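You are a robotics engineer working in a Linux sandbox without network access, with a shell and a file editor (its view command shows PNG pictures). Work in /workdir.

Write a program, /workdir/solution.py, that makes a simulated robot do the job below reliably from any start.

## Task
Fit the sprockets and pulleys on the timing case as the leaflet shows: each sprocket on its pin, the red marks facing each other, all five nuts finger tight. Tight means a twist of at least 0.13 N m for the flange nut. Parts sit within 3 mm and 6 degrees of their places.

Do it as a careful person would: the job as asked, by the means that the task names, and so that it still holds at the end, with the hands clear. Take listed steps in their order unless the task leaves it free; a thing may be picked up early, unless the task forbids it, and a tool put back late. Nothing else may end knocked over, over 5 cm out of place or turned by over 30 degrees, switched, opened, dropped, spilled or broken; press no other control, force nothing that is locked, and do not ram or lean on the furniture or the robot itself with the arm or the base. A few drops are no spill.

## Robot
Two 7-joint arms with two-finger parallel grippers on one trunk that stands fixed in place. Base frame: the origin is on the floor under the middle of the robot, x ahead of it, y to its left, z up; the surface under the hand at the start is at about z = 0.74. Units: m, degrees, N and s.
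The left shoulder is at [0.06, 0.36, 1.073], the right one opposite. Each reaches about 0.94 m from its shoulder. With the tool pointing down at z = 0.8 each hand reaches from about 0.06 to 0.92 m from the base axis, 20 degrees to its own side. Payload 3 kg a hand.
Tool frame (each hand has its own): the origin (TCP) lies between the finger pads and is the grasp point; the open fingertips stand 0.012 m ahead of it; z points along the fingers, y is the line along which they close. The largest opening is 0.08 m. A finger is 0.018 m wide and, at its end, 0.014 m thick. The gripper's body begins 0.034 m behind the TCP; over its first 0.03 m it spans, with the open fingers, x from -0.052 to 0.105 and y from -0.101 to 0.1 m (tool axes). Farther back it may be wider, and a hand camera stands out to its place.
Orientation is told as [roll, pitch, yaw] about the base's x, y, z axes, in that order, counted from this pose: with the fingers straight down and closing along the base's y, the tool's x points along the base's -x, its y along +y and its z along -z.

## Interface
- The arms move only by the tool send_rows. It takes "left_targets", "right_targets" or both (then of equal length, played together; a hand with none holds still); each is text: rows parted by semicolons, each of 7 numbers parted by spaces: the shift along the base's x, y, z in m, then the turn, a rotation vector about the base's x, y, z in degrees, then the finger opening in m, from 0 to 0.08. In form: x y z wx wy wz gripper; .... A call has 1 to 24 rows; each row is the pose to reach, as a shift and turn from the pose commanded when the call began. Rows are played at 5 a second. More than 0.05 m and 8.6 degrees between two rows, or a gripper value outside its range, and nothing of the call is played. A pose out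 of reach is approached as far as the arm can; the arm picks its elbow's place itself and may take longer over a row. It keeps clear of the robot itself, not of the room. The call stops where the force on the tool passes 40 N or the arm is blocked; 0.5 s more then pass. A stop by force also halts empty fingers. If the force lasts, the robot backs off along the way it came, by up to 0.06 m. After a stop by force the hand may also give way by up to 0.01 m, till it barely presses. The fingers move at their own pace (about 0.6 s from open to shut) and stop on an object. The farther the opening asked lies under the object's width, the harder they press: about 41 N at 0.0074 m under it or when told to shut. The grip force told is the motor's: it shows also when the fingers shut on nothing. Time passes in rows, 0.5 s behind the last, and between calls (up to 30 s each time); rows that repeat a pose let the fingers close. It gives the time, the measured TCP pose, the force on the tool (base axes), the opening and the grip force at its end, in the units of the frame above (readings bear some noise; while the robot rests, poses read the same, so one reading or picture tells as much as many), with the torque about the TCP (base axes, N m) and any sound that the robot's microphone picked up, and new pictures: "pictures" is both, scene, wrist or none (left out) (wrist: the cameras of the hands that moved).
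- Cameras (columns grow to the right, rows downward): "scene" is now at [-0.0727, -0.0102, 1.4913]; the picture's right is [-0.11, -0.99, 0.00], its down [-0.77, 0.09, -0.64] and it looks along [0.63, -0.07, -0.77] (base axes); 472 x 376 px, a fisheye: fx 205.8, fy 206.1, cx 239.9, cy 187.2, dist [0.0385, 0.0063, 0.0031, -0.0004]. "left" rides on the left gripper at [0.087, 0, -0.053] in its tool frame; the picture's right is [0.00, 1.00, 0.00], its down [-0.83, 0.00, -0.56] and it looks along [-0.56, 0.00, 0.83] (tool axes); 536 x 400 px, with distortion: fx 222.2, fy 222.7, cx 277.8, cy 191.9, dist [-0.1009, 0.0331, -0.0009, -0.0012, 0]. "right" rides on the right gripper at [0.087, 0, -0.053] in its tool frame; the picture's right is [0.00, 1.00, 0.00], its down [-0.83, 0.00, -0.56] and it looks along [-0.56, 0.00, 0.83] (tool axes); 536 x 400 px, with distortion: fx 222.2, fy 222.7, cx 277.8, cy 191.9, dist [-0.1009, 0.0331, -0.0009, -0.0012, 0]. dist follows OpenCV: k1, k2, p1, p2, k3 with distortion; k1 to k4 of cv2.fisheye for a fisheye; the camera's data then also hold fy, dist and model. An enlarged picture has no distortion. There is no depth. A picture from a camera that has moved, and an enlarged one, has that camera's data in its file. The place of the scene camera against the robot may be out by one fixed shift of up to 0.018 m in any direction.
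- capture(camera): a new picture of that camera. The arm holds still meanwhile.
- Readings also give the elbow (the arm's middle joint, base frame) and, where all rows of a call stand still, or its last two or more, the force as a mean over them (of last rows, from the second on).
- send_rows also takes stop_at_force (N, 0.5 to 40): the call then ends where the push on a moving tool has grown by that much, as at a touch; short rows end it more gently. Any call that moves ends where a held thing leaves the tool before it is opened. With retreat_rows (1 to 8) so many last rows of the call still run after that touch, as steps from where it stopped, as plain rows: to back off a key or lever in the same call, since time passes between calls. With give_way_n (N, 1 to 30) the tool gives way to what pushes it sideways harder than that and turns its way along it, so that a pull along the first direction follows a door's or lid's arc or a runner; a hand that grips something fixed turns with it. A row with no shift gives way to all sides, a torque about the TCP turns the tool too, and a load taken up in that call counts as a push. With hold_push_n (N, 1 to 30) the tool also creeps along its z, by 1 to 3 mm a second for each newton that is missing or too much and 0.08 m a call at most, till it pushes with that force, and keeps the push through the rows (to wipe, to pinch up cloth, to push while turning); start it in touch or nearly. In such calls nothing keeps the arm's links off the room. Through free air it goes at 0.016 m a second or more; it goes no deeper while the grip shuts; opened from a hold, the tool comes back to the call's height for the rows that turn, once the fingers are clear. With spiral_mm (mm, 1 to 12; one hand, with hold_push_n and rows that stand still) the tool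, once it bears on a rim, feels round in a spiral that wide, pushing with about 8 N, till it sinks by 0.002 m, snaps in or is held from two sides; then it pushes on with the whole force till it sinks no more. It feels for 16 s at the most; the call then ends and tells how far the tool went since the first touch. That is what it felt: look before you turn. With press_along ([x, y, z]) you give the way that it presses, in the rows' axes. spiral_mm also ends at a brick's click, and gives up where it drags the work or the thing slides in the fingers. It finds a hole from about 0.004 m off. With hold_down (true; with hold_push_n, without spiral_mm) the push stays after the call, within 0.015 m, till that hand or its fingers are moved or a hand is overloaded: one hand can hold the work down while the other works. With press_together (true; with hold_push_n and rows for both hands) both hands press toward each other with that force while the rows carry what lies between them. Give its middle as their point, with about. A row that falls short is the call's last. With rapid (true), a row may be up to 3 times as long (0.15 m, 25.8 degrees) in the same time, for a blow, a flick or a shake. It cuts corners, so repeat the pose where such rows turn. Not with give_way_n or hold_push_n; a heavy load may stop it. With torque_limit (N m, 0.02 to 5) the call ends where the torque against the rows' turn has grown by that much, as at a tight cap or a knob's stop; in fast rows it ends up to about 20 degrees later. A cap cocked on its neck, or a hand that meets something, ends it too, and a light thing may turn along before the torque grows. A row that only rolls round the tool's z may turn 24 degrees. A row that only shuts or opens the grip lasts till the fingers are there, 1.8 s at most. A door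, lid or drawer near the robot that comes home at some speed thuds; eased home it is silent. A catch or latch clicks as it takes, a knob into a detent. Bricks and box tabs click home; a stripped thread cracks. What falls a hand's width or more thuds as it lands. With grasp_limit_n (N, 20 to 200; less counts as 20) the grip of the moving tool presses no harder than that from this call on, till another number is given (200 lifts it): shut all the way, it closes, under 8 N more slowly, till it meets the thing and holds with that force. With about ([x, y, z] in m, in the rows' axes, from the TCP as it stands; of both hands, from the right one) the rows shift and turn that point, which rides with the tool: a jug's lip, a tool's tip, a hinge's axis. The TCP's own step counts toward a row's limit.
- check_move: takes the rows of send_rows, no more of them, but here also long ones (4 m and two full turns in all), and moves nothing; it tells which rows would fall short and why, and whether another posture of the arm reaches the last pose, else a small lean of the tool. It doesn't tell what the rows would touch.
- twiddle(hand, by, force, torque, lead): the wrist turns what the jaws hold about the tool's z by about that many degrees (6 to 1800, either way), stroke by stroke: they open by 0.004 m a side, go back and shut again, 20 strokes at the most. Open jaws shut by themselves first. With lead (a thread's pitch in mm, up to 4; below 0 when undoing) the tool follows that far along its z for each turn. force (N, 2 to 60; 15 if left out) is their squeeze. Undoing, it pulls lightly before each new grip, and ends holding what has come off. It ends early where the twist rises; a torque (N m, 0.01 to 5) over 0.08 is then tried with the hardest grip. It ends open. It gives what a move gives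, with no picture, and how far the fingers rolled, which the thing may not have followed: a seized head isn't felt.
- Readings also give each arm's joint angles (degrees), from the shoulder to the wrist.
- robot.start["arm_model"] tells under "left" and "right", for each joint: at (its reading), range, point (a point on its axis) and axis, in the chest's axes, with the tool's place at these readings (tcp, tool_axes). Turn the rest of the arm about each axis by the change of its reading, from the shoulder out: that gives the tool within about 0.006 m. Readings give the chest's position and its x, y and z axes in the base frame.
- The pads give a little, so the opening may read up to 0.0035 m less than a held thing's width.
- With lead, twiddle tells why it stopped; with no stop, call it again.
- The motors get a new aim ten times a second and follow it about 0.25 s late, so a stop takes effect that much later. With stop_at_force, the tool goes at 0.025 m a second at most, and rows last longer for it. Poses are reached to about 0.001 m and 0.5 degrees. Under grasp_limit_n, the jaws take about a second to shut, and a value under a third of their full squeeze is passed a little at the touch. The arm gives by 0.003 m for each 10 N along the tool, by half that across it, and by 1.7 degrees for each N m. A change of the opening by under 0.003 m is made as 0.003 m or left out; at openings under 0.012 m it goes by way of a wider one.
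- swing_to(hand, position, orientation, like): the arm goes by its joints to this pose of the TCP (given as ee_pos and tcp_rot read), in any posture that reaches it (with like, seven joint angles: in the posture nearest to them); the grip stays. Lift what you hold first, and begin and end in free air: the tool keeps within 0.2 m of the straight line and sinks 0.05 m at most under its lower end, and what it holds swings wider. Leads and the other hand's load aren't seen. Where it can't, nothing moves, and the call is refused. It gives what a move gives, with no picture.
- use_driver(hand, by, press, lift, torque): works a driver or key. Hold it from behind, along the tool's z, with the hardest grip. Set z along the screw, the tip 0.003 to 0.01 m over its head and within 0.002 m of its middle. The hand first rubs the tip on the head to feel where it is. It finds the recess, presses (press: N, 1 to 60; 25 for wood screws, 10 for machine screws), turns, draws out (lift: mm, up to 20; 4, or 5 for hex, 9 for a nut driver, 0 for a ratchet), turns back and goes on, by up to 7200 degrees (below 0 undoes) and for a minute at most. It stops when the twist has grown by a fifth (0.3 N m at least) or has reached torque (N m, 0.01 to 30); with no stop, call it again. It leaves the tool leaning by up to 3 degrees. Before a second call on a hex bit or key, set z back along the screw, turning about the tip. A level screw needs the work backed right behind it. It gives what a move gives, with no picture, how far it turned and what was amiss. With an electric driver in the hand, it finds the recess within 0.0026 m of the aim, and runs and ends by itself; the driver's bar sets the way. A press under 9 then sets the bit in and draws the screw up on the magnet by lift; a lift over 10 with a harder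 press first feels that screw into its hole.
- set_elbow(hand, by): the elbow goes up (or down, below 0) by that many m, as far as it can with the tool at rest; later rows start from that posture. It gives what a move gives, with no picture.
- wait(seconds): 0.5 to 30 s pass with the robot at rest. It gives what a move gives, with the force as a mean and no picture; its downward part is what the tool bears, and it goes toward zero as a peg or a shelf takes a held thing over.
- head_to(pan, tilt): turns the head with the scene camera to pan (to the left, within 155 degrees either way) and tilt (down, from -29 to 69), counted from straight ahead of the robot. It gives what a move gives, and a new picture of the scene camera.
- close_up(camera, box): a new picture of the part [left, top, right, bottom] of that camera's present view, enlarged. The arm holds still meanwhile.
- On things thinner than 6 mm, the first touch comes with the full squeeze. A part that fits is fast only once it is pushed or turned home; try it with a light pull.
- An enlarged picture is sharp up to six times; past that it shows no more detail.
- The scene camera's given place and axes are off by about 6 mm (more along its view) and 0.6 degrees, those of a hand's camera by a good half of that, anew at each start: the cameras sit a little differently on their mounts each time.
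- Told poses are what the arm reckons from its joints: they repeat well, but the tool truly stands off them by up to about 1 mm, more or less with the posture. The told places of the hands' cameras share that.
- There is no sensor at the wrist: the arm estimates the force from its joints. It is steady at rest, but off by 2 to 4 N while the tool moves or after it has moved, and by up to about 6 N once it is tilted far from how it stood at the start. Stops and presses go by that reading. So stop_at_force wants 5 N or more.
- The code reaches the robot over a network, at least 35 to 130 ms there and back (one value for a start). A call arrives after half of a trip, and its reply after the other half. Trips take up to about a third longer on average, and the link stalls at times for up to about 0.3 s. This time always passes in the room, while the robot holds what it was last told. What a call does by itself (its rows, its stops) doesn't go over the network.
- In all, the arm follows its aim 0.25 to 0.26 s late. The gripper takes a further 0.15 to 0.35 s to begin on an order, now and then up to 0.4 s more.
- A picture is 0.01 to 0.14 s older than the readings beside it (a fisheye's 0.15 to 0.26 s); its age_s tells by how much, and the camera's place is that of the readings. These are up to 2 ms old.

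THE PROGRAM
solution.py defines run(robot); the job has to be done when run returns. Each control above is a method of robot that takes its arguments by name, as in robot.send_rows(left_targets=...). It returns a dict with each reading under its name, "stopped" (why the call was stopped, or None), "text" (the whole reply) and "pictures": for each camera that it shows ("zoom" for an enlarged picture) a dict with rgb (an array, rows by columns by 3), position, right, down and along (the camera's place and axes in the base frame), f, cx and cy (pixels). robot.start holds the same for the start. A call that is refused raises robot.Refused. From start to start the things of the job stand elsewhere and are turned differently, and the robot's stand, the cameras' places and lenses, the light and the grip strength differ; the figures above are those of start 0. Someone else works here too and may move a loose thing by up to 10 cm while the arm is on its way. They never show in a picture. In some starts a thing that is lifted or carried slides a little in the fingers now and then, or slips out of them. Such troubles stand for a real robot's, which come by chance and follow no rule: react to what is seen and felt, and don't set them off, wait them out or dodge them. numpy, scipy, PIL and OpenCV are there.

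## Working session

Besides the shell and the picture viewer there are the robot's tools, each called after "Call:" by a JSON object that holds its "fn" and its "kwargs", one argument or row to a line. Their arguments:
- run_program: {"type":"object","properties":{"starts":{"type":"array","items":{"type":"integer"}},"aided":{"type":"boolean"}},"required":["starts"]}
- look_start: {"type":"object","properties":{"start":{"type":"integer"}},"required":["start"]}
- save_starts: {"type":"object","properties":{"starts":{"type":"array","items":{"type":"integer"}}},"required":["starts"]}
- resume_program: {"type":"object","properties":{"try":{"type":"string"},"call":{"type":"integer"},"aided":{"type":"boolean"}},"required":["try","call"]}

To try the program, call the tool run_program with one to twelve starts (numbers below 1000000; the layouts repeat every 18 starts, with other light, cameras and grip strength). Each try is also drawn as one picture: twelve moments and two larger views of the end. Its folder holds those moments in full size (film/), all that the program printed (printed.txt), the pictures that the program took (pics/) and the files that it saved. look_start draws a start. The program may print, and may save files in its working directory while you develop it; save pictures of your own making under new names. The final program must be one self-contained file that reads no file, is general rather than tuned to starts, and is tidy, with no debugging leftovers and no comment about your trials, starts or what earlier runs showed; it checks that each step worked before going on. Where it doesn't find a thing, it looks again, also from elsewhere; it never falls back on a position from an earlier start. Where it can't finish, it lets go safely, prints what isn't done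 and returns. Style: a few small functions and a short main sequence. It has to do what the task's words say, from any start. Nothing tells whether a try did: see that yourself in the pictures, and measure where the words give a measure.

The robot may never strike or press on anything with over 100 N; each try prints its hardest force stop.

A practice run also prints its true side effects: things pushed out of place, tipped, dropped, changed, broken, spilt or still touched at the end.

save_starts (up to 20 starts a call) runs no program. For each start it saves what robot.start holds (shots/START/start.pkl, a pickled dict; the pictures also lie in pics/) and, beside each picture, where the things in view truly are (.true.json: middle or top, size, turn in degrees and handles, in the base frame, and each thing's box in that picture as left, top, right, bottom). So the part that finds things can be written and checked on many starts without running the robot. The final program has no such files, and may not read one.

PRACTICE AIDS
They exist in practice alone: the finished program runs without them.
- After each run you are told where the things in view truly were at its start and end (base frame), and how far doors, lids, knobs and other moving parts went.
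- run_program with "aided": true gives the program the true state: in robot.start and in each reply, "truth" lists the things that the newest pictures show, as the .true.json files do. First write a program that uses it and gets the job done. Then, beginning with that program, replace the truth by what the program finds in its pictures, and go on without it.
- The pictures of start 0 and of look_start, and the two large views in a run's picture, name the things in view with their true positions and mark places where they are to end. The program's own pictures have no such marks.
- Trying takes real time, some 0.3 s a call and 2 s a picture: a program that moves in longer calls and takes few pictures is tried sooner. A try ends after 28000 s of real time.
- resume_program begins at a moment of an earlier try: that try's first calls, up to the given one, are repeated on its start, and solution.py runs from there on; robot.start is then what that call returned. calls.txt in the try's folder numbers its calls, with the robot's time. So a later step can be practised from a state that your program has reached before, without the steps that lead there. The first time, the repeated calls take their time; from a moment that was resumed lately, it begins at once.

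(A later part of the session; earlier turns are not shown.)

View /workdir/runs/051_start261/film.png

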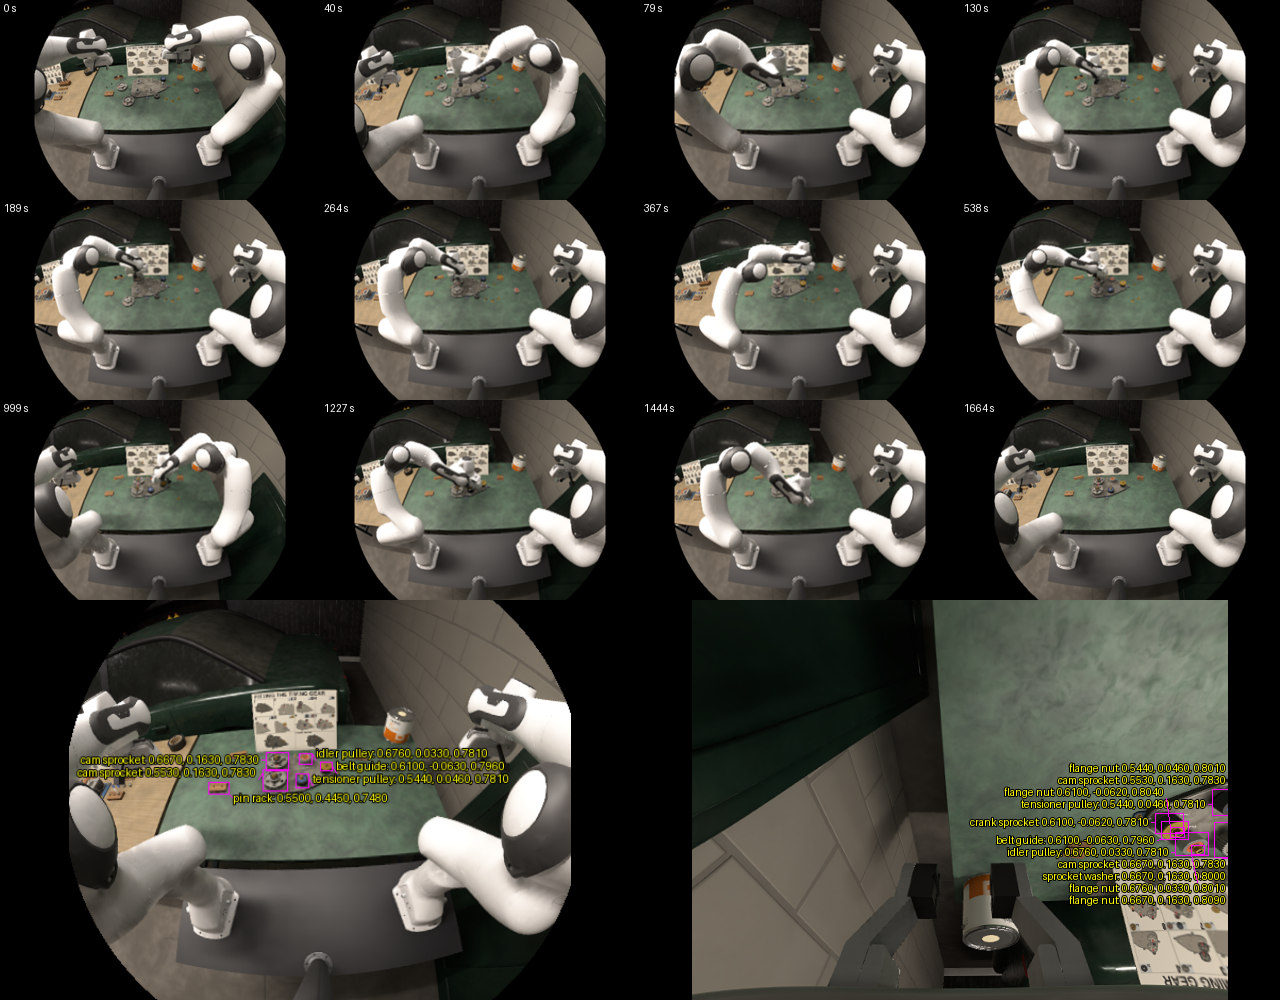

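```bash
cd /workdir && cat dev/pm.py; for s in 261 263 268 271; do echo "== $s"; ls runs/051_start$s/pics | grep png | tail -8 | tr '\n' ' '; echo; tail -22 runs/051_start$s/calls.txt | cut -c1-170; done
```

```text
# montage of a plain run's pictures: pm.py cols width RUNDIR n n n ...
import sys,cv2,numpy as np
cols,w=int(sys.argv[1]),int(sys.argv[2]); ims=[]; run=None
for a in sys.argv[3:]:
    if 'start' in a: run=a; continue
    im=cv2.imread('/workdir/runs/%s/pics/%03d_zoom.png'%(run,int(a)))[::-1,::-1]
    im=cv2.resize(im,(w,int(w*400/536)),interpolation=cv2.INTER_AREA); cv2.putText(im,a,(5,22),0,.7,(0,255,255),2); ims.append(im)
while len(ims)%cols: ims.append(ims[0]*0)
cv2.imwrite('/workdir/pics/t.png',np.vstack([np.hstack(ims[i:i+cols]) for i in range(0,len(ims),cols)]))
== 261
532_zoom.png 539_zoom.png 593_zoom.png 596_zoom.png 611_zoom.png 613_zoom.png 623_zoom.png 678_zoom.png 
603 1584.9 s send_rows
604 1585.9 s send_rows
605 1586.9 s send_rows
606 1587.8 s send_rows
607 1588.8 s send_rows
608 1589.8 s send_rows
609 1590.7 s send_rows
610 1591.7 s send_rows
611 1592.7 s send_rows
612 1593.6 s send_rows
613 1649.3 s twiddle
614 1650.7 s send_rows
615 1651.7 s send_rows
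616 1652.6 s send_rows
617 1653.6 s send_rows
618 1654.6 s send_rows
619 1655.8 s send_rows
620 1656.9 s send_rows
621 1658.3 s send_rows
622 1658.4 s close_up
623 1662.6 s send_rows
624 1663.9 s swing_to
== 263
485_zoom.png 487_zoom.png 505_zoom.png 513_zoom.png 570_zoom.png 572_zoom.png 579_zoom.png 632_zoom.png 
559 1517.6 s send_rows
560 1518.6 s send_rows
561 1519.5 s send_rows
562 1520.5 s send_rows
563 1521.5 s send_rows
564 1522.4 s send_rows
565 1523.4 s send_rows
566 1524.4 s send_rows
567 1525.3 s send_rows
568 1579.6 s twiddle
569 1581.0 s send_rows
570 1582.0 s send_rows
571 1582.9 s send_rows
572 1583.9 s send_rows
573 1584.8 s send_rows
574 1585.8 s send_rows
575 1587.2 s send_rows
576 1588.3 s send_rows
577 1589.7 s send_rows
578 1589.8 s close_up
579 1594.2 s send_rows
580 1595.3 s swing_to
== 268
438_zoom.png 498_zoom.png 500_zoom.png 507_zoom.png 565_zoom.png 567_zoom.png 576_zoom.png 628_zoom.png 
554 1512.8 s send_rows
555 1513.8 s send_rows
556 1514.8 s send_rows
557 1515.8 s send_rows
558 1516.8 s send_rows
559 1517.8 s send_rows
560 1518.8 s send_rows
561 1519.8 s send_rows
562 1520.9 s send_rows
563 1521.9 s send_rows
564 1576.9 s twiddle
565 1578.5 s send_rows
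566 1579.5 s send_rows
567 1580.5 s send_rows
568 1581.7 s send_rows
569 1582.7 s send_rows
570 1584.1 s send_rows
571 1585.4 s send_rows
572 1586.8 s send_rows
573 1586.9 s close_up
574 1591.6 s send_rows
575 1592.8 s swing_to
== 271
451_zoom.png 509_zoom.png 511_zoom.png 522_zoom.png 580_zoom.png 582_zoom.png 590_zoom.png 642_zoom.png 
568 1508.7 s send_rows
569 1509.8 s send_rows
570 1510.8 s send_rows
571 1511.7 s send_rows
572 1512.7 s send_rows
573 1513.6 s send_rows
574 1514.6 s send_rows
575 1515.5 s send_rows
576 1516.5 s send_rows
577 1517.4 s send_rows
578 1518.4 s send_rows
579 1573.2 s twiddle
580 1574.3 s send_rows
581 1575.3 s send_rows
582 1576.2 s send_rows
583 1577.2 s send_rows
584 1578.2 s send_rows
585 1579.5 s send_rows
586 1580.7 s send_rows
587 1582.0 s send_rows
588 1582.1 s close_up
589 1586.1 s send_rows
```

```bash
cd /workdir && sed -n 1,330p solution.py
```

```text
"""Fit the pins, sprockets, washers, guide, pulleys and nuts on the timing case.

Lengths are in mm and angles in degrees. A pose is [x, y, z, yaw, tilt]: a part's pose is that of
the middle of its underside, a hand's that of its TCP (tilt 0: fingers straight down).
"""
from collections import namedtuple
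from contextlib import suppress
from functools import cached_property
from itertools import product
from operator import itemgetter

import cv2
import numpy as np
from scipy.optimize import least_squares
from scipy.spatial.transform import Rotation

# ------------------------------------------------------------------ the parts and their places

# A turned body: profile is [(radius, height), ...]; a hollow one is cut out of those before it.
Solid = namedtuple('Solid', 'profile x y hollow hexagon drawn', defaults=(0, 0, False, False, True))
# The fingers close on this width when the hand is turned against the part by turn, or whole periods more.
# Where there is room, they come down opened by spare more than that.
Side = namedtuple('Side', 'width turn period spare', defaults=(0, 10, 9))
# sides, tips: where to grip, and how high the fingertips stand over the underside; the usual ones first.
# key: the solid that shows how the part is turned. look: its rings seen from above, at the height level.
# lie: the pose of its solids against the spot that it stands on.
Kind = namedtuple('Kind', 'name radius height sides tips solids key level look lie', defaults=[(0, 0, 0, 0, 0)])
Seat = namedtuple('Seat', 'kind where pose entry')
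Part = namedtuple('Part', 'kind pose')


def bore(radius, height, chamfer, x=0):
    wide = radius + chamfer
    return Solid([(radius, 0), (radius, height - chamfer), (wide, height)], x, hollow=True)


def disc(radius, bottom, top, chamfer):
    return Solid([(radius, bottom), (radius, top - chamfer), (radius - chamfer, top)])


def pulley(name, colour):
    solids = [disc(28, 1.5, 24.5, 0.6), Solid([(19, 23.3), (19, 24.5)], hollow=True), disc(12, 0, 26, 0.5),
              bore(7.2, 26, 1)]
    look = [(colour, 13, 18, .6), ('round', 11.4, 12.6, .2), ('round', 18.4, 19.6, .2), (colour, 22, 27, -.6)]
    return Kind(name, 28, 26, [Side(56)], (12,), solids, None, 24, look)


PIN = Kind('drive pin', 4, 24, [Side(8)], (13.5, 9), [Solid([(4, 1.5), (4, 22.5), (3, 24)])], None, 9,
           [('speck', 0, 5, 1.3), ('wood', 5, 12, -1.5)])
CAM = Kind('cam sprocket', 52, 30, [Side(46, spare=6)], (15.5,),
           [Solid([(50, 0), (50, 21.5)], drawn=False), Solid([(45.3, 13), (45.3, 21.5)], hollow=True),
            disc(23, 13, 30, 0.6), bore(7.2, 30, 0.5), bore(4.35, 30, 0, x=16)], -1, 21.5,
           [('round', 44.7, 45.9, .5), ('edge', 48, 52, .35), ('grey', 0, 45, .2), ('edge', 56, 60, -.3)])
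WASHER = Kind('sprocket washer', 18, 5, [Side(36)], (-1,), [disc(18, 0.5, 5, 0.6), bore(5.4, 5, 0.8)], None, 19,
              [('round', 17, 18.5, .6), ('round', 5, 6.5, .25), ('grey', 8, 16, .2), ('edge', 9, 15, -.4),
               ('light', 8, 16, -.2)])
CRANK = Kind('crank sprocket', 26, 26, [Side(52)], (12,),
             [Solid([(24.5, 0), (24.5, 26)], drawn=False), bore(7.2, 26, 0.5), bore(3.3, 26, 0, x=15.5)], -1, 26,
             [('round', 6.6, 7.8, .3), ('edge', 23, 26, .45), ('grey', 9, 22, .2), ('edge', 10, 20, -.3),
              ('light', 0, 6, -.15), ('light', 10, 20, .15)])
GUIDE = Kind('belt guide', 28, 4, [Side(56)], (-1,), [disc(28, 0.5, 4, 0.6), bore(5.4, 4, 0.9)], None, 18,
             [('gold', 8, 26, .6), ('round', 27, 28.5, .4)])
TENSIONER = pulley('tensioner pulley', 'blue')
IDLER = pulley('idler pulley', 'orange')
NUT = Kind('flange nut', 11, 13, [Side(17, 30, 60), Side(17, 0, 2.5)], (4.5, 7.5),
           [Solid([(11, 0), (11, 2.4)]), Solid([(8, 2.4), (8, 12.6)], hexagon=True), bore(5.2, 12.6, 0.6)], 1, 9,
           [('gold', 6, 10, 1), ('gold', 15, 19, -1)])
KINDS, DISCS, KEYED = (CAM, IDLER, TENSIONER, GUIDE, WASHER, CRANK, NUT, PIN), (WASHER, GUIDE), (CAM, CRANK)

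LYING_PIN = PIN._replace(radius=12, height=8, sides=[Side(8, 0, 180), Side(24, 90, 180)], tips=(0.8,),
                         solids=[Solid([(3, 0), (4, 1.5), (4, 22.5), (3, 24)])], lie=(-12, 0, 4, 0, 90))
LYING_NUT = NUT._replace(radius=12, height=22, sides=[Side(21, 0, 180)], tips=(2.5,), key=None,
                         lie=(-1, 0, 11.2, 0, 106))
UPTURNED_NUT = NUT._replace(sides=[Side(22)], tips=(3,), lie=(0, 0, 12.6, 0, 180))
FALLEN = (LYING_PIN, LYING_NUT, UPTURNED_NUT)

# The case's frame: on the table between the two cam studs, with y pointing away from the crank.
PLATE, RIM, HUB, DISH, REST = 16, 20, 28, 41, 14
Stud = namedtuple('Stud', 'name x y hub shank tip rim')
FAR, NEAR, CRANK_STUD, TENSIONER_STUD, IDLER_STUD = STUDS = (
    Stud('far cam', 57, 0, 24, 55, 73, 60), Stud('near cam', -57, 0, 24, 55, 73, 60),
    Stud('crank', 0, -225, 22, 51, 68, 42), Stud('tensioner', -66, -117, 14, 51, 64, 38),
    Stud('idler', 66, -130, 14, 51, 64, 38))
BOLTS = ((0, 74), (0, -282), (126, -81), (-128, -81))
CASE = [solid._replace(x=s.x, y=s.y) for s in STUDS for solid in (
    disc(s.hub, PLATE, HUB, 0.6),
    Solid([(7, HUB), (7, s.shank), (4.9, s.shank + 3), (4.9, s.tip - 1.8), (4, s.tip)]))]
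CASE += [Solid([(4.15, PLATE), (4.15, HUB - 0.6), (4.75, HUB)], x, hollow=True) for x in (41, -41)]


def on_stud(kind, stud, height, yaw=0):
    return Seat(kind, stud.name, (stud.x, stud.y, height, yaw, 0), stud.tip)


SEATS = (Seat(PIN, FAR.name, (41, 0, PLATE, 0, 0), HUB), Seat(PIN, NEAR.name, (-41, 0, PLATE, 180, 0), HUB),
         on_stud(CAM, FAR, HUB, 180), on_stud(CAM, NEAR, HUB, 0),
         on_stud(WASHER, FAR, 58), on_stud(WASHER, NEAR, 58),
         on_stud(CRANK, CRANK_STUD, HUB, -90), on_stud(GUIDE, CRANK_STUD, 54),
         on_stud(TENSIONER, TENSIONER_STUD, HUB), on_stud(IDLER, IDLER_STUD, HUB),
         on_stud(NUT, FAR, 63), on_stud(NUT, NEAR, 63), on_stud(NUT, CRANK_STUD, 58),
         on_stud(NUT, TENSIONER_STUD, 54), on_stud(NUT, IDLER_STUD, 54))

TABLE = 740                  # rough height of the table; the cameras measure it
TRAVEL, OVERVIEW = 865, 1090  # heights of the TCP that clear the studs, and everything
TALL, LEAFLET_LEAN = 275, 0.26
PITCH, TWIST = 1.5, 0.25     # the nuts' thread, and the torque in N m that they get


class Trouble(Exception):
    """A step did not go as planned."""


class OutOfReach(Trouble):
    """An arm fell short of a pose."""


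# ------------------------------------------------------------------ geometry

FINGERS_DOWN, NOTHING = np.diag([-1., 1, -1, 1]), np.zeros((0, 3))


def rigid(rotation, position):
    matrix = np.eye(4)
    matrix[:3, :3], matrix[:3, 3] = rotation, position
    return matrix


def frame(pose):
    return rigid(Rotation.from_euler('ZY', pose[3:5], degrees=True).as_matrix(), pose[:3])


def tool_frame(pose):
    return frame(pose) @ FINGERS_DOWN


def apply(matrix, points):
    return np.asarray(points, float) @ matrix[:3, :3].T + matrix[:3, 3]


def motion(start, goal):
    """The shift and the rotation vector that take one frame to another."""
    turn = Rotation.from_matrix(goal[:3, :3] @ start[:3, :3].T)
    return np.r_[goal[:3, 3] - start[:3, 3], turn.as_rotvec(degrees=True)]


def chain(pose, local):
    """The pose that is given as local in the level frame of pose."""
    return np.r_[apply(frame([*pose[:4], 0]), local[:3]), pose[3] + local[3], local[4]]


def at_height(pose, z):
    return np.r_[pose[:2], z, pose[3:]]


def wrap(angle):
    return (angle + 180) % 360 - 180


def steps(start, goal, stride):
    """Poses along the straight way from start to goal, at most stride and 7.5 degrees apart."""
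    way = goal - start
    count = int(max(np.linalg.norm(way[:3]) / stride, np.hypot(*way[3:]) / 7.5)) + 1
    return [*np.linspace(start, goal, count + 1)[1:]]


def circle(x, y, radius, z, spacing=3):
    a = np.linspace(0, 2 * np.pi, max(8, int(6.3 * radius / spacing)), endpoint=False)
    return np.c_[x + radius * np.cos(a), y + radius * np.sin(a), np.full(len(a), z)]


def border(corners, spacing):
    """Points along a closed polygon."""
    return np.vstack([np.linspace(a, b, int(np.linalg.norm(b - a) / spacing) + 1, endpoint=False)
                      for a, b in zip(corners, np.roll(corners, -1, 0))])


def level(points, z):
    return np.c_[points, np.full(len(points), z)]


def hull(points):
    return cv2.convexHull(np.float32(points[:, :2]))[:, 0]


def depth_in(polygon, point):
    return cv2.pointPolygonTest(polygon, (float(point[0]), float(point[1])), True)


def spread(points, count):
    """The first few of the points that lie well apart from each other."""
    chosen = []
    for point in points:
        if len(chosen) < count and all(np.hypot(*(point - other)[:2]) > 80 for other in chosen):
            chosen.append(point)
    return chosen


def swell(solid, angle):
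    """How much farther than its profile a solid reaches in that direction."""
    return 1 / np.cos((angle + np.pi / 6) % (np.pi / 3) - np.pi / 6) if solid.hexagon else np.ones_like(angle)


def inside(solids, points):
    within = np.zeros(points.shape[:-1], bool)
    for s in solids:
        radii, heights = np.transpose(s.profile)
        x, y, z, skin = points[..., 0] - s.x, points[..., 1] - s.y, points[..., 2], -0.1 if s.hollow else 0.1
        here = np.hypot(x, y) < np.interp(z, heights, radii) * swell(s, np.arctan2(y, x)) - 2 * skin
        here &= (z > heights[0] + skin) & (z < heights[-1] - skin)
        within = within & ~here if s.hollow else within | here
    return within


def outline(solids, eye):
    """Points and tangents along those edges of the solids that can be seen from eye."""
    lines = []
    for s in (s for s in solids if s.drawn):
        for radius, z in s.profile:
            a = np.linspace(0, 2 * np.pi, 6 * max(4, int(radius / 2)) + 1)
            r = radius * swell(s, a)
            lines.append(np.c_[s.x + r * np.cos(a), s.y + r * np.sin(a), np.full(len(a), z)])
        for (r0, z0), (r1, z1) in zip(s.profile, s.profile[1:]):
            if r0 == r1 and not s.hollow and not s.hexagon:
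                bearing, away = np.arctan2(eye[1] - s.y, eye[0] - s.x), np.hypot(eye[1] - s.y, eye[0] - s.x)
                for a in bearing + np.arccos(min(1, r0 / away)) * np.array([-1, 1]):
                    x, y = s.x + r0 * np.cos(a), s.y + r0 * np.sin(a)
                    lines.append(np.linspace((x, y, z0), (x, y, z1), int(z1 - z0) + 1))
    points = np.vstack([(line[1:] + line[:-1]) / 2 for line in lines])
    tangents = np.vstack([np.diff(line, axis=0) for line in lines])
    rays = (eye - points) / np.linalg.norm(eye - points, axis=1, keepdims=True)
    seen = ~inside(solids, points[:, None] + rays[:, None] * np.geomspace(0.3, 60, 30)[:, None]).any(1)
    return points[seen], tangents[seen]


# ------------------------------------------------------------------ pictures

CELL = 1.25                  # side of a pixel in the maps of the table
MAP_X, MAP_Y = np.arange(240, 1010, CELL), np.arange(-740, 700, CELL)


def ramp(value, zero, one):
    return np.clip((value - zero) / (one - zero), 0, 1).astype(np.float32)


def gradient(image, blur):
    image = cv2.GaussianBlur(16 * np.sqrt(image + 4), (0, 0), blur)
    slope = 1j * cv2.Sobel(image, -1, 0, 1, scale=1 / 8)
    slope.real = cv2.Sobel(image, -1, 1, 0, scale=1 / 8)
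    return slope


def edge_field(slope):
    """Complex: the size (0 to 1) tells how clear an edge is, the angle is twice that of its normal."""
    energy = np.einsum('ijk,ijk->ij', slope, slope) / 3
    return (energy / (np.abs(energy) + 6)).astype(np.complex64)


def tint(image):
    """Redness, blueness and brightness, as logarithms."""
    red, green, blue = cv2.split(np.log(cv2.GaussianBlur(image, (0, 0), 0.8) + 6))
    return np.dstack([red - green, blue - green, green])


def colour_layers(image, table_tint):
    """How much each cell of a map looks like each material; its colours are counted from the table's."""
    red, blue, light = cv2.split(tint(image) - table_tint)
    return dict(
        light=light, pale=light + 3 * red, gold=ramp(blue, -.3, -.5) * ramp(red, .6, .5), blue=ramp(blue, .18, .35),
        orange=ramp(red, .38, .55), wood=ramp(red, .18, .25),
        table=ramp(red, .14, .08) * ramp(abs(blue), .16, .1) * ramp(light, -1.1, -.8),
        grey=ramp(red, .02, .08) * ramp(red, .3, .22) * ramp(blue, -.03, .02) * ramp(blue, .25, .18))


def ring_mean(layer, inner, outer):
    """The mean over a ring about each cell of a map; of an edge field, how well it runs along the ring."""
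    n = int(outer / CELL) + 1
    y, x = np.mgrid[-n:n + 1, -n:n + 1] * CELL
    ring = ramp(np.hypot(x, y) - inner, -.6, .6) * ramp(outer - np.hypot(x, y), -.6, .6)
    ring, twice = ring / ring.sum(), 2 * np.arctan2(y, x)
    if np.iscomplexobj(layer):
        return cv2.filter2D(layer.real, -1, ring * np.cos(twice)) + cv2.filter2D(layer.imag, -1, ring * np.sin(twice))
    return cv2.filter2D(layer, -1, ring)


def specks(light):
    """How much darker each cell is than the darkest 40 mm line through it."""
    darkest = np.inf
    for angle in np.radians(range(0, 180, 12)):
        x, y = np.round(16 * np.array([np.cos(angle), np.sin(angle)])).astype(int).tolist()
        stroke = cv2.line(np.zeros((33, 33), np.uint8), (16 - x, 16 - y), (16 + x, 16 + y), 1)
        darkest = np.minimum(darkest, cv2.morphologyEx(light, cv2.MORPH_CLOSE, stroke))
    return darkest - light


def map_points(cells):
    """Base x and y of map cells that are given as (column, row)."""
    return np.reshape(cells, (-1, 2))[:, ::-1] * CELL + (MAP_X[0], MAP_Y[0])


def map_cells(points):
    return np.int32(np.round((points[..., :2] - (MAP_X[0], MAP_Y[0])) / CELL))[..., ::-1]


def peaks(score, floor):
    rows, columns = np.nonzero((score >= cv2.dilate(score, np.ones((15, 15), np.uint8))) & (score > floor))
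    return sorted(zip(score[rows, columns], map(tuple, map_points(np.c_[columns, rows]))), reverse=True)


def told_camera(picture):
    axes = np.transpose([picture[axis] for axis in ('right', 'down', 'along')])
    return rigid(axes, 1000 * np.array(picture['position']))


class View:
    """An enlarged picture from a hand's camera, with the tool's place when it was taken."""

    def __init__(self, hand, picture):
        self.hand, self.image = hand, np.asarray(picture['rgb'])
        self.lens = np.array([[picture['f'], 0, picture['cx']], [0, picture['f'], picture['cy']], [0, 0, 1]])
        self.tool = told_camera(picture) @ np.linalg.inv(hand.told_mount)

    @property
    def camera(self):
        return self.tool @ self.hand.mount

    @cached_property
    def slope(self):
        return gradient(np.float32(self.image), 1)

    @cached_property
```

```bash
cd /workdir && python3 dev/pm.py 2 700 051_start261 678 051_start263 632 051_start268 628 051_start271 642
```

```text
(no output)
```

View /workdir/pics/t.png

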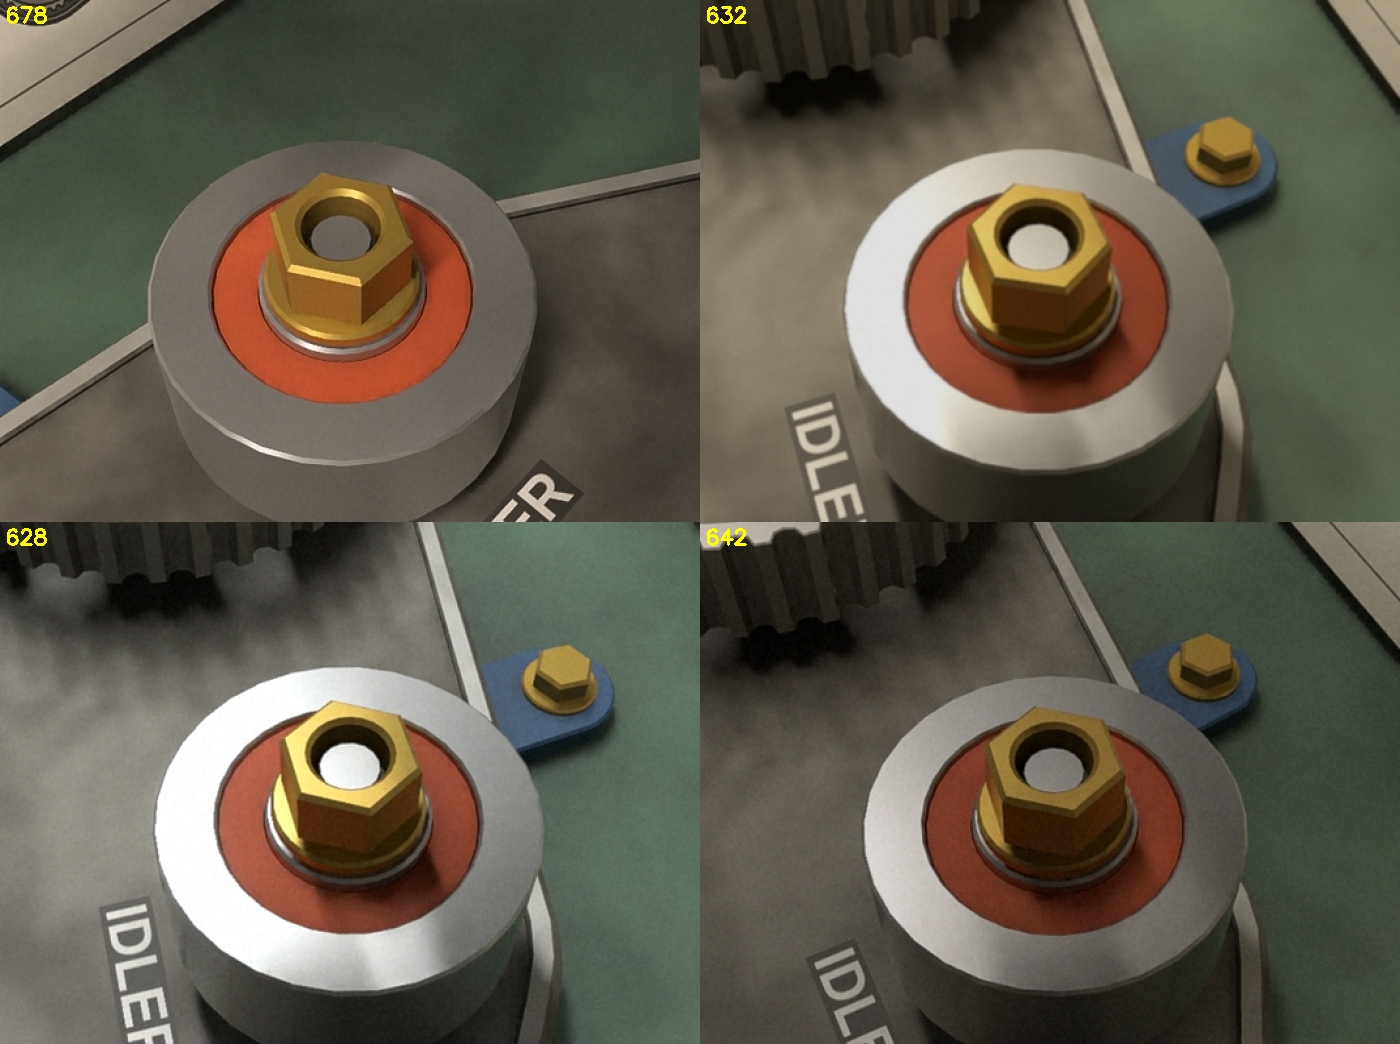

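```bash
cd /workdir && sed -n 330,760p solution.py
```

```text
    @cached_property
    def edges(self):
        field = edge_field(self.slope)
        return cv2.GaussianBlur(field.real, (0, 0), 1.2) + 1j * cv2.GaussianBlur(field.imag, (0, 0), 1.2)

    def pixels(self, model, points):
        """Where points show, for a model whose frame is given in the camera's."""
        rays = apply(model, points) @ self.lens.T
        return rays[:, :2] / np.maximum(rays[:, 2:], 1)

    def trace(self, solids, model):
        """A model's edge points within the picture, their pixels and their normals there."""
        points, tangents = outline(solids, np.linalg.inv(model)[:3, 3])
        at = self.pixels(model, points)
        along = self.pixels(model, points + 0.01 * tangents) - at
        normals = along[:, ::-1] * (-1, 1) / (np.linalg.norm(along, axis=1, keepdims=True) + 1e-12)
        shown = np.all((at > 3) & (at < np.subtract(self.image.shape[1::-1], 4)), axis=1)
        return points[shown], at[shown], normals[shown]

    def agreement(self, at, normals):
        """How well edges at these pixels (the last axis but one) match the picture's."""
        at = np.clip(np.round(at).astype(int), 0, np.subtract(self.image.shape[1::-1], 1))
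        return (self.edges[at[..., 1], at[..., 0]] * (normals[:, 0] - 1j * normals[:, 1]) ** 2).real.sum(-1)

    def match(self, solids, model, window, search):
        """Pair a model's edge points with the picture's edges, after a search that many mm across and up."""
        points, at, normals = self.trace(solids, model)
        if len(points) < 10:
            return points, at, normals, np.zeros(len(points))
        if search.any():
            spans = np.int32(search * self.lens[0, 0] / np.linalg.norm(apply(model, points.mean(0))) / 2)
            shifts = 2 * np.array(list(product(*(range(-span, span + 1) for span in spans))))
            telling = normals ** 2 @ (search > 0) > 0.25
            scores = [self.agreement(at[telling] + batch[:, None], normals[telling])
                      for batch in np.array_split(shifts, len(shifts) // 200 + 1)]
            at = at + shifts[np.concatenate(scores).argmax()]
        steps = np.arange(-window, window + 0.01, 0.25)
        across = np.float32(at[:, None] + normals[:, None] * steps[:, None])
        x, y = (cv2.remap(part.astype(np.float32), across[..., 0], across[..., 1], cv2.INTER_CUBIC)
                for part in (self.slope.real, self.slope.imag))
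        nx, ny = normals.T[..., None, None]
        step = np.linalg.norm(x * nx + y * ny, axis=2) - np.linalg.norm(x * ny - y * nx, axis=2)
        crest = np.zeros_like(step)
        crest[:, 1:-1] = np.maximum(step[:, 1:-1], 0) * (step[:, 1:-1] >= np.maximum(step[:, 2:], step[:, :-2]))
        best = (np.sqrt(crest) * np.exp(-(steps / window) ** 2)).argmax(1)
        strength = crest[np.arange(len(best)), best]
        return points, at + normals * steps[best, None], normals, (strength > 2.5) * np.sqrt(strength / (strength + 8))

    def from_above(self, z=TABLE):
        """The picture as a map of the plane at height z, and which cells of it are seen."""
        model = np.linalg.inv(self.camera) @ np.c_[[0, CELL, 0, 0], [CELL, 0, 0, 0], [MAP_X[0], MAP_Y[0], z, 1]]
        image, seen = (cv2.warpPerspective(layer, self.lens @ model[:3], (len(MAP_Y), len(MAP_X)),
                                           flags=cv2.INTER_LINEAR | cv2.WARP_INVERSE_MAP, borderMode=edge)
                       for layer, edge in ((np.float32(self.image), cv2.BORDER_REPLICATE),
                                           (np.ones(self.image.shape[:2], np.float32), cv2.BORDER_CONSTANT)))
        return image, seen > 0.99


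class Chart:
    """A view laid flat on the table, as maps of edges and of colours. These are large: keep one at a time."""

    def __init__(self, view):
        image, seen = view.from_above()
        field = edge_field(gradient(image, 0.7))
        self.eye, self.layers = view.camera[:3, 3], colour_layers(image, view.hand.table_tint)
        self.layers.update(seen=np.float32(seen), round=field, edge=np.abs(field), speck=specks(self.layers['light']))
        for layer in self.layers.values():
            layer *= seen

    def scale(self, z):
        """How much a plane at height z is enlarged about the spot under the camera."""
        return (self.eye[2] - TABLE) / (self.eye[2] - z)

    def ring(self, name, inner, outer, z):
        return ring_mean(self.layers[name], inner * self.scale(z), outer * self.scale(z))

    def likeness(self, kind, z):
        return sum(weight * self.ring(name, inner, outer, z) for name, inner, outer, weight in kind.look)

    def lifted(self, xy, z):
        """The point at height z that shows at xy."""
        return self.eye + (np.r_[xy, TABLE] - self.eye) / self.scale(z)


def align(views, solids, place, guess, doubt, search=(0, 0)):
    """Adjust guess until the solids' edges lie on those in the views.

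    place(values, view) gives the model's frame in the camera's; doubt tells how far off each value
    may be (0: not at all). Returns the values and the share of the edges that were found.
    """
    guess, doubt = np.array(guess, float), np.array(doubt, float)
    values, free = guess.copy(), doubt > 0

    def misfit(trial):
        values[free] = trial
        gaps = np.concatenate([((view.pixels(place(values, view), points) - found) * normals).sum(1) * weight
                               for view, (points, found, normals, weight) in zip(views, pairs)])
        bounded = window / 3 * np.arctan(3 * gaps / window)
        return np.r_[bounded * np.sqrt(60 * len(views) / (len(gaps) + 1)), (values - guess)[free] / doubt[free]]

    for window, shift in ((6, 1), (5, 0.3), (3, 0), (2, 0), (1.5, 0)):
        pairs = [view.match(solids, place(values, view), window, shift * np.array(search)) for view in views]
        values[free] = least_squares(misfit, values[free], max_nfev=15).x
    found = np.concatenate([weight for *_, weight in pairs]) > 0
    return values, found.sum() / max(len(found), 20)


def best_turn(views, key, place, pose, turns):
    """The pose after that one of the turns which lays the key's edges best on those in the views."""
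    return max((pose + (0, 0, 0, turn, 0) for turn in turns),
               key=lambda p: sum(view.agreement(*view.trace([key], place(p, view))[1:]) for view in views))


def recognise(views, guess, doubt, search):
    """Align a part that is near guess, whichever way its key is turned. Returns the share, and the part.

    The yaw of a leaning part is the way it leans, so its key is left out.
    """
    kind, pose = guess
    key = None if kind.key is None else kind.solids[kind.key]
    plain = [s for s in kind.solids if s is not key]

    def place(values, view):
        return np.linalg.inv(view.camera) @ frame(values) @ frame(kind.lie)

    if key is None or pose[4]:
        pose, share = align(views, plain, place, pose, doubt, search)
    else:
        pose, _ = align(views, plain, place, pose, np.multiply(doubt, (1, 1, 1, 0, 1)), search)
        pose = best_turn(views, key, place, pose, range(0, 60 if key.hexagon else 360, 3))
        pose, share = align(views, kind.solids, place, pose, doubt)
    return share, Part(kind, pose)


def best_fit(views, guesses, doubt, search):
    """The best of the guesses once aligned, and its share. A middling one is tried again from close by."""
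    share, part = max((recognise(views, guess, doubt, search) for guess in guesses), key=itemgetter(0))
    for nudge in np.random.default_rng(0).normal(0, 0.25, (16, 5)) * doubt:
        if 0.3 < share < 0.6:
            retry = recognise(views, part._replace(pose=part.pose + nudge), doubt, (0, 0))
            share, part = max((share, part), retry, key=itemgetter(0))
    return share, part


def leanings(parts):
    """The ways in which these parts may be propped up at one edge."""
    return [Part(kind, pose + (0, 0, kind.radius * abs(np.sin(np.radians(lean))), turn, lean))
            for kind, pose in parts for lean in (-36, -22, -10, 10, 22, 36)
            for turn in ((0,) if kind in (LYING_PIN, LYING_NUT) else range(0, 180, 45))]


def in_hand(grasp, view):
    return np.linalg.inv(grasp_frame(grasp) @ view.hand.mount)


# A grasp is the hand's pose against a part: [ahead, aside, up] in the hand's heading, then its turn and tilt.

def holding(pose, grasp):
    """The pose of a hand that has this grasp of a part at pose; it leans with the part as far as it can."""
    position = apply(frame(pose) @ frame([0, 0, 0, grasp[3], 0]), grasp[:3])
    return np.r_[position, pose[3] + grasp[3], grasp[4] + pose[4] * np.cos(np.radians(grasp[3]))]


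def grasp_frame(grasp):
    return tool_frame(holding(np.zeros(5), grasp))


def finger_grasp(tips, tilt, offset, aside=0):
    """The grasp with the lowest corner of the fingers tips over the underside, and well on the part's axis."""
    sin, cos = np.sin(np.radians(tilt)), np.cos(np.radians(tilt))
    inset = min(9, 1 + 2 * cos / (abs(sin) + 1e-9))
    ahead = 12 * sin - np.sign(tilt) * (9 * cos - inset) + offset
    return np.array([ahead, aside, tips + 12 * cos + 9 * abs(sin), 0, tilt])


# ------------------------------------------------------------------ the hands

UPPER_ARM, FOREARM, WRIST_OFFSET, WRIST = 327, 393, 88, 207
ELBOW_UP = [-32, -39, 0, 152, 0, 67, -32]  # the joint angles of a parked arm


def hand_boxes(opening):
    """The hand as boxes in the tool's frame, for y > 0: least and greatest x, y and z. Fingers first."""
    y = opening / 2
    return np.array([(-9, 9, y, y + 14.5, -5, 12), (-9.5, 9.5, y + 2, y + 21, -13, -5),
                     (-10.5, 10.5, y + 6, y + 27, -34, -13), (-26, 26, 0, 103, -130, -34),
                     (-52, -26, 0, 19, -82, -44), (78, 98, 0, 20, -66, -48), (26, 112, 0, 20, -95, -64),
                     (-75, 50, 0, 75, -280, -112)], float)


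def clearance(pose, opening, obstacles):
    """The least distance, up to 20 mm, from a hand at pose to the obstacles' points."""
    near = obstacles[np.hypot(*(obstacles[:, :2] - pose[:2]).T) < 140 + 4 * abs(pose[4])]
    points, boxes = apply(np.linalg.inv(tool_frame(pose)), near)[:, None], hand_boxes(opening)
    points[..., 1] = abs(points[..., 1])
    gaps = np.maximum(np.maximum(boxes[:, ::2] - points, points - boxes[:, 1::2]), 0)
    return np.sqrt((gaps ** 2).sum(2).min(initial=400))


def lowest_point(pose):
    """The height of the lowest corner of the hand, leaving out the fingers."""
    corners = [(x, 0, box[5]) for box in hand_boxes(0)[3:] for x in box[:2]]
    return apply(tool_frame(pose), corners)[:, 2].min()


class Hand:
    """One arm with its gripper and camera."""

    def __init__(self, robot, side):
        self.robot, self.side = robot, side
        model, self.picture = robot.start['arm_model'][side], robot.start['pictures'][side]
        self.shoulder = 1000 * np.add(robot.start['chest position'], model['point'][0])
        self.wrist_sense = np.sign(model['axis'][6][2])
        self.wrist_range = np.sort(self.wrist_sense * np.array(model['range'][6]))
        self.read(robot.start)
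        self.aim, self.jaws = self.tool, 80
        self.mount = self.told_mount = np.linalg.inv(self.tool) @ told_camera(self.picture)
        self.table_tint = self.case = self.load = None

    def read(self, reply):
        position, angles = 1000 * np.array(reply[self.side + '_ee_pos']), reply[self.side + '_tcp_rot']
        self.tool = rigid(Rotation.from_euler('xyz', angles, degrees=True).as_matrix(), position) @ FINGERS_DOWN
        self.joints = reply[self.side + '_joint angles']
        wound = self.bearing(position) + self.wrist_sense * self.joints[6]
        self.pose = np.r_[position, wound + wrap(angles[2] - wound), angles[1]]
        self.opening, self.force = 1000 * reply[self.side + '_opening'], np.linalg.norm(reply[self.side + '_force'])
        return reply['stopped']

    def fingertips(self):
        return apply(self.tool, [(0, sign * (self.opening / 2 + 7), 12) for sign in (-1, 1)])

    def bearing(self, position):
        return np.degrees(np.arctan2(position[1] - self.shoulder[1], position[0] - self.shoulder[0]))

    def slack(self, pose):
        """How far inside the arm's reach a pose is; below 0 where the arm or the wrist can't take it."""
        tool = tool_frame(pose)
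        inward = apply(np.linalg.inv(tool), self.shoulder)[:2]
        arm = apply(tool, np.r_[WRIST_OFFSET * inward / np.linalg.norm(inward), -WRIST]) - self.shoulder
        span, out = np.linalg.norm(arm), np.hypot(*arm[:2])
        cosine = (FOREARM ** 2 + span ** 2 - UPPER_ARM ** 2) / (2 * FOREARM * span)
        forearm = np.arctan2(-arm[2], out) + np.arccos(min(cosine, 1))
        bend = np.degrees(np.arctan2(-tool[2, 2], tool[:2, 2] @ arm[:2] / out) - forearm)
        least, most = self.wrist_range + self.bearing(pose)
        return UPPER_ARM + FOREARM - 3 - span if bend > -13 and least + 20 < pose[3] < most - 20 else -1

    def play(self, poses, **options):
        """Send the hand through these poses. Returns why it stopped early, if it did."""
        frames = [tool_frame(pose) for pose in poses]
        rows = [motion(self.aim, f) / (1000, 1000, 1000, 1, 1, 1) for f in frames]
        rows[:1] = np.linspace(0, rows[0], int(np.linalg.norm(rows[0][3:]) / 8.5) + 2)[1:]
        text = '; '.join(' '.join(f'{value:.5f}' for value in (*row, self.jaws / 1000)) for row in rows)
        stopped = self.read(self.robot.send_rows(**{self.side + '_targets': text}, **options))
        arrived = np.all(np.linalg.norm(motion(self.tool, frames[-1]).reshape(2, 3), axis=1) < (3, 1.5))
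        self.aim = frames[-1] if arrived and not stopped and 'hold_push_n' not in options else self.tool
        return stopped

    def move(self, goal, stride=40, rest=0, **options):
        """Go straight to goal and rest there for some rows. Returns why it stopped early, if it did."""
        poses = steps(self.pose, goal, stride) + [goal] * rest
        for first in range(0, len(poses), 20):
            stopped = self.play(poses[first:first + 20], **options)
            if stopped:
                return stopped
        return None

    def go(self, goal, **options):
        """A move through free air, which has to arrive."""
        for _ in range(3):
            stopped = self.move(goal, **options)
            if stopped or self.force > 14:
                raise Trouble(f'the {self.side} hand was stopped: {stopped or "it bears on something"}')
            if np.linalg.norm(self.pose[:3] - goal[:3]) < 3:
                return
        raise OutOfReach(f'the {self.side} hand does not reach')

    def settle(self, goal):
        """Go to goal, and trim away what the hand stays off it."""
        for _ in range(3):
            self.go(goal, rest=3)
            error = self.pose - goal
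            self.aim = rigid(self.aim[:3, :3], (self.aim[:3, 3] + self.pose[:3]) / 2)
            if abs(error[3:]).max() > 0.6:
                self.aim[:3, :3] = self.tool[:3, :3]
            elif np.hypot(*error[:2]) < 0.5:
                break

    def swing(self, goal):
        """Go to goal by the joints, into a posture with the elbow straight up."""
        self.read(self.robot.swing_to(hand=self.side, position=list(goal[:3] / 1000), orientation=[0, goal[4], goal[3]],
                                      like=ELBOW_UP))
        self.aim = self.tool

    def set_jaws(self, opening):
        self.jaws, row = opening, f'0 0 0 0 0 0 {opening / 1000:.4f}'
        return self.read(self.robot.send_rows(**{self.side + '_targets': f'{row}; {row}'}))

    def twiddle(self):
        """Turn a nut on by two turns, or until it is tight."""
        self.read(self.robot.twiddle(hand=self.side, by=720, force=45, torque=TWIST, lead=PITCH))
        self.aim, self.jaws = self.tool, self.opening

    def look(self, point=None, radius=0):
        """A picture of what lies within radius of point; without one, of all that the fingers leave free."""
        box = np.array([114, 0, 442, 245])
        if point is not None:
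            x, y, z = apply(np.linalg.inv(self.tool @ self.mount), point)
            scale = self.picture['f'] / max(z, 30)
            shrink = 1 + self.picture['dist'][0] * min((x * x + y * y) / z ** 2, 1)
            size = np.array(self.picture['rgb'].shape[1::-1])
            half = np.minimum(np.array([1.34, 1]) * max(radius * scale, 40), size / 2)
            middle = (self.picture['cx'], self.picture['cy']) + np.array([x, y]) * scale * shrink
            middle = np.clip(middle, half, size - half)
            box = np.r_[middle - half, middle + half]
        reply = self.robot.close_up(camera=self.side, box=[int(edge) for edge in box])
        return View(self, reply['pictures']['zoom'])


# ------------------------------------------------------------------ what stands on the table

def find_case(views):
    """The case's rough pose, from the rings of its five hubs."""
    rings = {s.hub: -1 for s in STUDS}
    for image, seen in (view.from_above(TABLE + HUB) for view in views):
        field = edge_field(gradient(image, 0.7)) * seen
        rings = {hub: np.maximum(ring, ring_mean(field, hub - 1, hub + .3)) for hub, ring in rings.items()}
    anchors = peaks(rings[FAR.hub], 0.1)[:12]
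    rings = {hub: cv2.dilate(ring, np.ones((7, 7), np.uint8)) for hub, ring in rings.items()}

    def score(pose):
        cells = map_cells(apply(frame(pose), [(s.x, s.y, 0) for s in STUDS]))
        cells = np.clip(cells, 0, (len(MAP_Y) - 1, len(MAP_X) - 1))
        return np.mean([rings[s.hub][row, column] for s, (column, row) in zip(STUDS, cells)])

    poses = [chain([*xy, TABLE, yaw], (-FAR.x, -FAR.y, 0, 0, 0)) for _, xy in anchors for yaw in range(-180, 180)]
    best = max(poses, key=score, default=None)
    return best if best is not None and score(best) > 0.6 else None


def regions(mask, least_area):
    """The convex outlines of a map's larger patches."""
    mask = cv2.morphologyEx(np.uint8(mask), cv2.MORPH_CLOSE, np.ones((5, 5), np.uint8))
    outlines = [hull(map_points(c)) for c in cv2.findContours(mask, cv2.RETR_EXTERNAL, cv2.CHAIN_APPROX_SIMPLE)[0]]
    return [polygon for polygon in outlines if cv2.contourArea(polygon) > least_area]


def footprint(polygon):
    """The rectangle that a thing covers whose straight front edge is that of the polygon."""
    points = level(border(polygon, 4), 0)
    turns = [frame([0, 0, 0, yaw, 0]) for yaw in np.arange(-20, 20, 0.25)]
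    depths = [(points @ turn[:3, :3])[:, 0] for turn in turns]
    turn = turns[np.argmax([np.exp((depth.min() - depth) / 4).sum() for depth in depths])]
    depth, across, _ = (points @ turn[:3, :3]).T
    front, across = depth.min(), across[depth < depth.min() + 60]
    return hull(apply(turn, list(product((front, front + 200), (across.min(), across.max()), (0,)))))


def column_points(x, y, radius, top, inner):
    rings = [circle(x, y, r, top) for r in np.linspace(radius, inner, int((radius - inner) / 8) + 2)]
    return np.vstack(rings + [circle(x, y, radius, top - 8)])


RIM_POINTS = np.vstack([circle(s.x, s.y, s.rim, 0, spacing=8) for s in STUDS])


class Bench:
    """What is known of the case, the loose parts and the other things on the table."""

    def __init__(self):
        self.case, self.fitted, self.loose = None, [], []
        self.misses, self.fumbles = [], NOTHING  # parts that were not where they seemed, and where fingers failed
        self.top, self.tall, self.wood, self.walls = None, [], NOTHING, NOTHING

    @property
    def rim(self):
        return hull(apply(frame(self.case), RIM_POINTS))

    def in_dish(self, point):
        """Whether point is over the dish of a fitted cam sprocket."""
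        return any(24 < np.hypot(*(point[:2] - chain(self.case, seat.pose)[:2])) < 48
                   for seat in self.fitted if seat.kind is CAM)

    def floor(self, point):
        return self.case[2] + (DISH if self.in_dish(point) else PLATE * (depth_in(self.rim, point) > 0))

    def columns(self, without=None):
        """All round things, as (x, y, radius, top, inner radius)."""
        fixed = [(s.x, s.y, radius, top, 0) for s in STUDS for radius, top in ((s.hub, HUB), (7, s.shank), (5, s.tip))]
        fixed += [(x, y, radius, top, 0) for x, y in BOLTS for radius, top in ((13, 7), (9, 14))]
        fixed = np.array(fixed, float)
        fixed[:, (0, 1, 3)] = apply(frame(self.case), fixed[:, (0, 1, 3)])
        columns = list(fixed)
        fitted = [Part(seat.kind, chain(self.case, seat.pose)) for seat in self.fitted]
        for kind, pose in fitted + [part for part in self.loose if part is not without]:
            tiers = ((52, 21.5, 45), (45, 13, 23), (23, 30, 0)) if kind is CAM else ((kind.radius, kind.height, 0),)
            columns += [(*pose[:2], radius, pose[2] + top, inner) for radius, top, inner in tiers]
        return columns

    def obstacles(self, without=None):
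        """Points on everything that the hand must not touch, apart from the part without and its rest."""
        rim, wood = self.rim, self.wood
        if without is not None and without.kind in DISCS and without.pose[2] > self.case[2] + 4:
            wood = wood[np.hypot(*(wood[:, :2] - without.pose[:2]).T) > 65]
        plate = [(x, y, self.case[2] + PLATE) for x, y in product(*map(np.arange, rim.min(0), rim.max(0), (12, 12)))
                 if depth_in(rim, (x, y)) > 0]
        return np.vstack([self.walls, self.fumbles, wood, plate, level(border(rim, 3), self.case[2] + RIM)]
                         + [column_points(*column) for column in self.columns(without)])

    def map_furniture(self, views):
        """Find the table top, the pale leaflet, the orange can and the low wooden rests."""
        least, wanted = np.inf, itemgetter('table', 'pale', 'orange', 'wood')
        for view in views:
            image, seen = view.from_above()
            least = np.minimum(least, np.where(seen, wanted(colour_layers(image, view.hand.table_tint)), np.inf))
        table, pale, orange, wood = np.where(least < np.inf, least, 0)
        self.top = max(regions(cv2.erode(table, np.ones((5, 5))) > 0.5, 0), key=cv2.contourArea)
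        pale *= cv2.fillConvexPoly(np.zeros_like(pale), map_cells(self.top), 1)
        cv2.fillConvexPoly(pale, map_cells(self.rim), 0)
        cv2.polylines(pale, [map_cells(self.rim)], True, 0, 40)
        leaflets = [footprint(polygon) for polygon in sorted(regions(pale > 0.3, 16000), key=cv2.contourArea)[-1:]]
        cans = [hull(np.vstack([polygon, polygon + (80, 0)])) for polygon in regions(orange > 0.5, 2500)]
        self.tall = leaflets + cans
        self.walls = np.vstack([NOTHING] + [
            level(border(polygon, 8) + (lean * height, 0), self.case[2] + height)
            for polygons, lean in ((leaflets, LEAFLET_LEAN), (cans, 0))
            for polygon, height in product(polygons, range(0, TALL + 1, 11))])
        rests = [polygon for polygon in regions(wood > 0.5, 1500) if cv2.contourArea(polygon) < 16000]
        self.wood = np.vstack([NOTHING] + [level(border(polygon, 3), self.case[2] + 16) for polygon in rests])

    def wanted(self, kind):
        return sum(seat.kind is kind and seat not in self.fitted for seat in SEATS)
```

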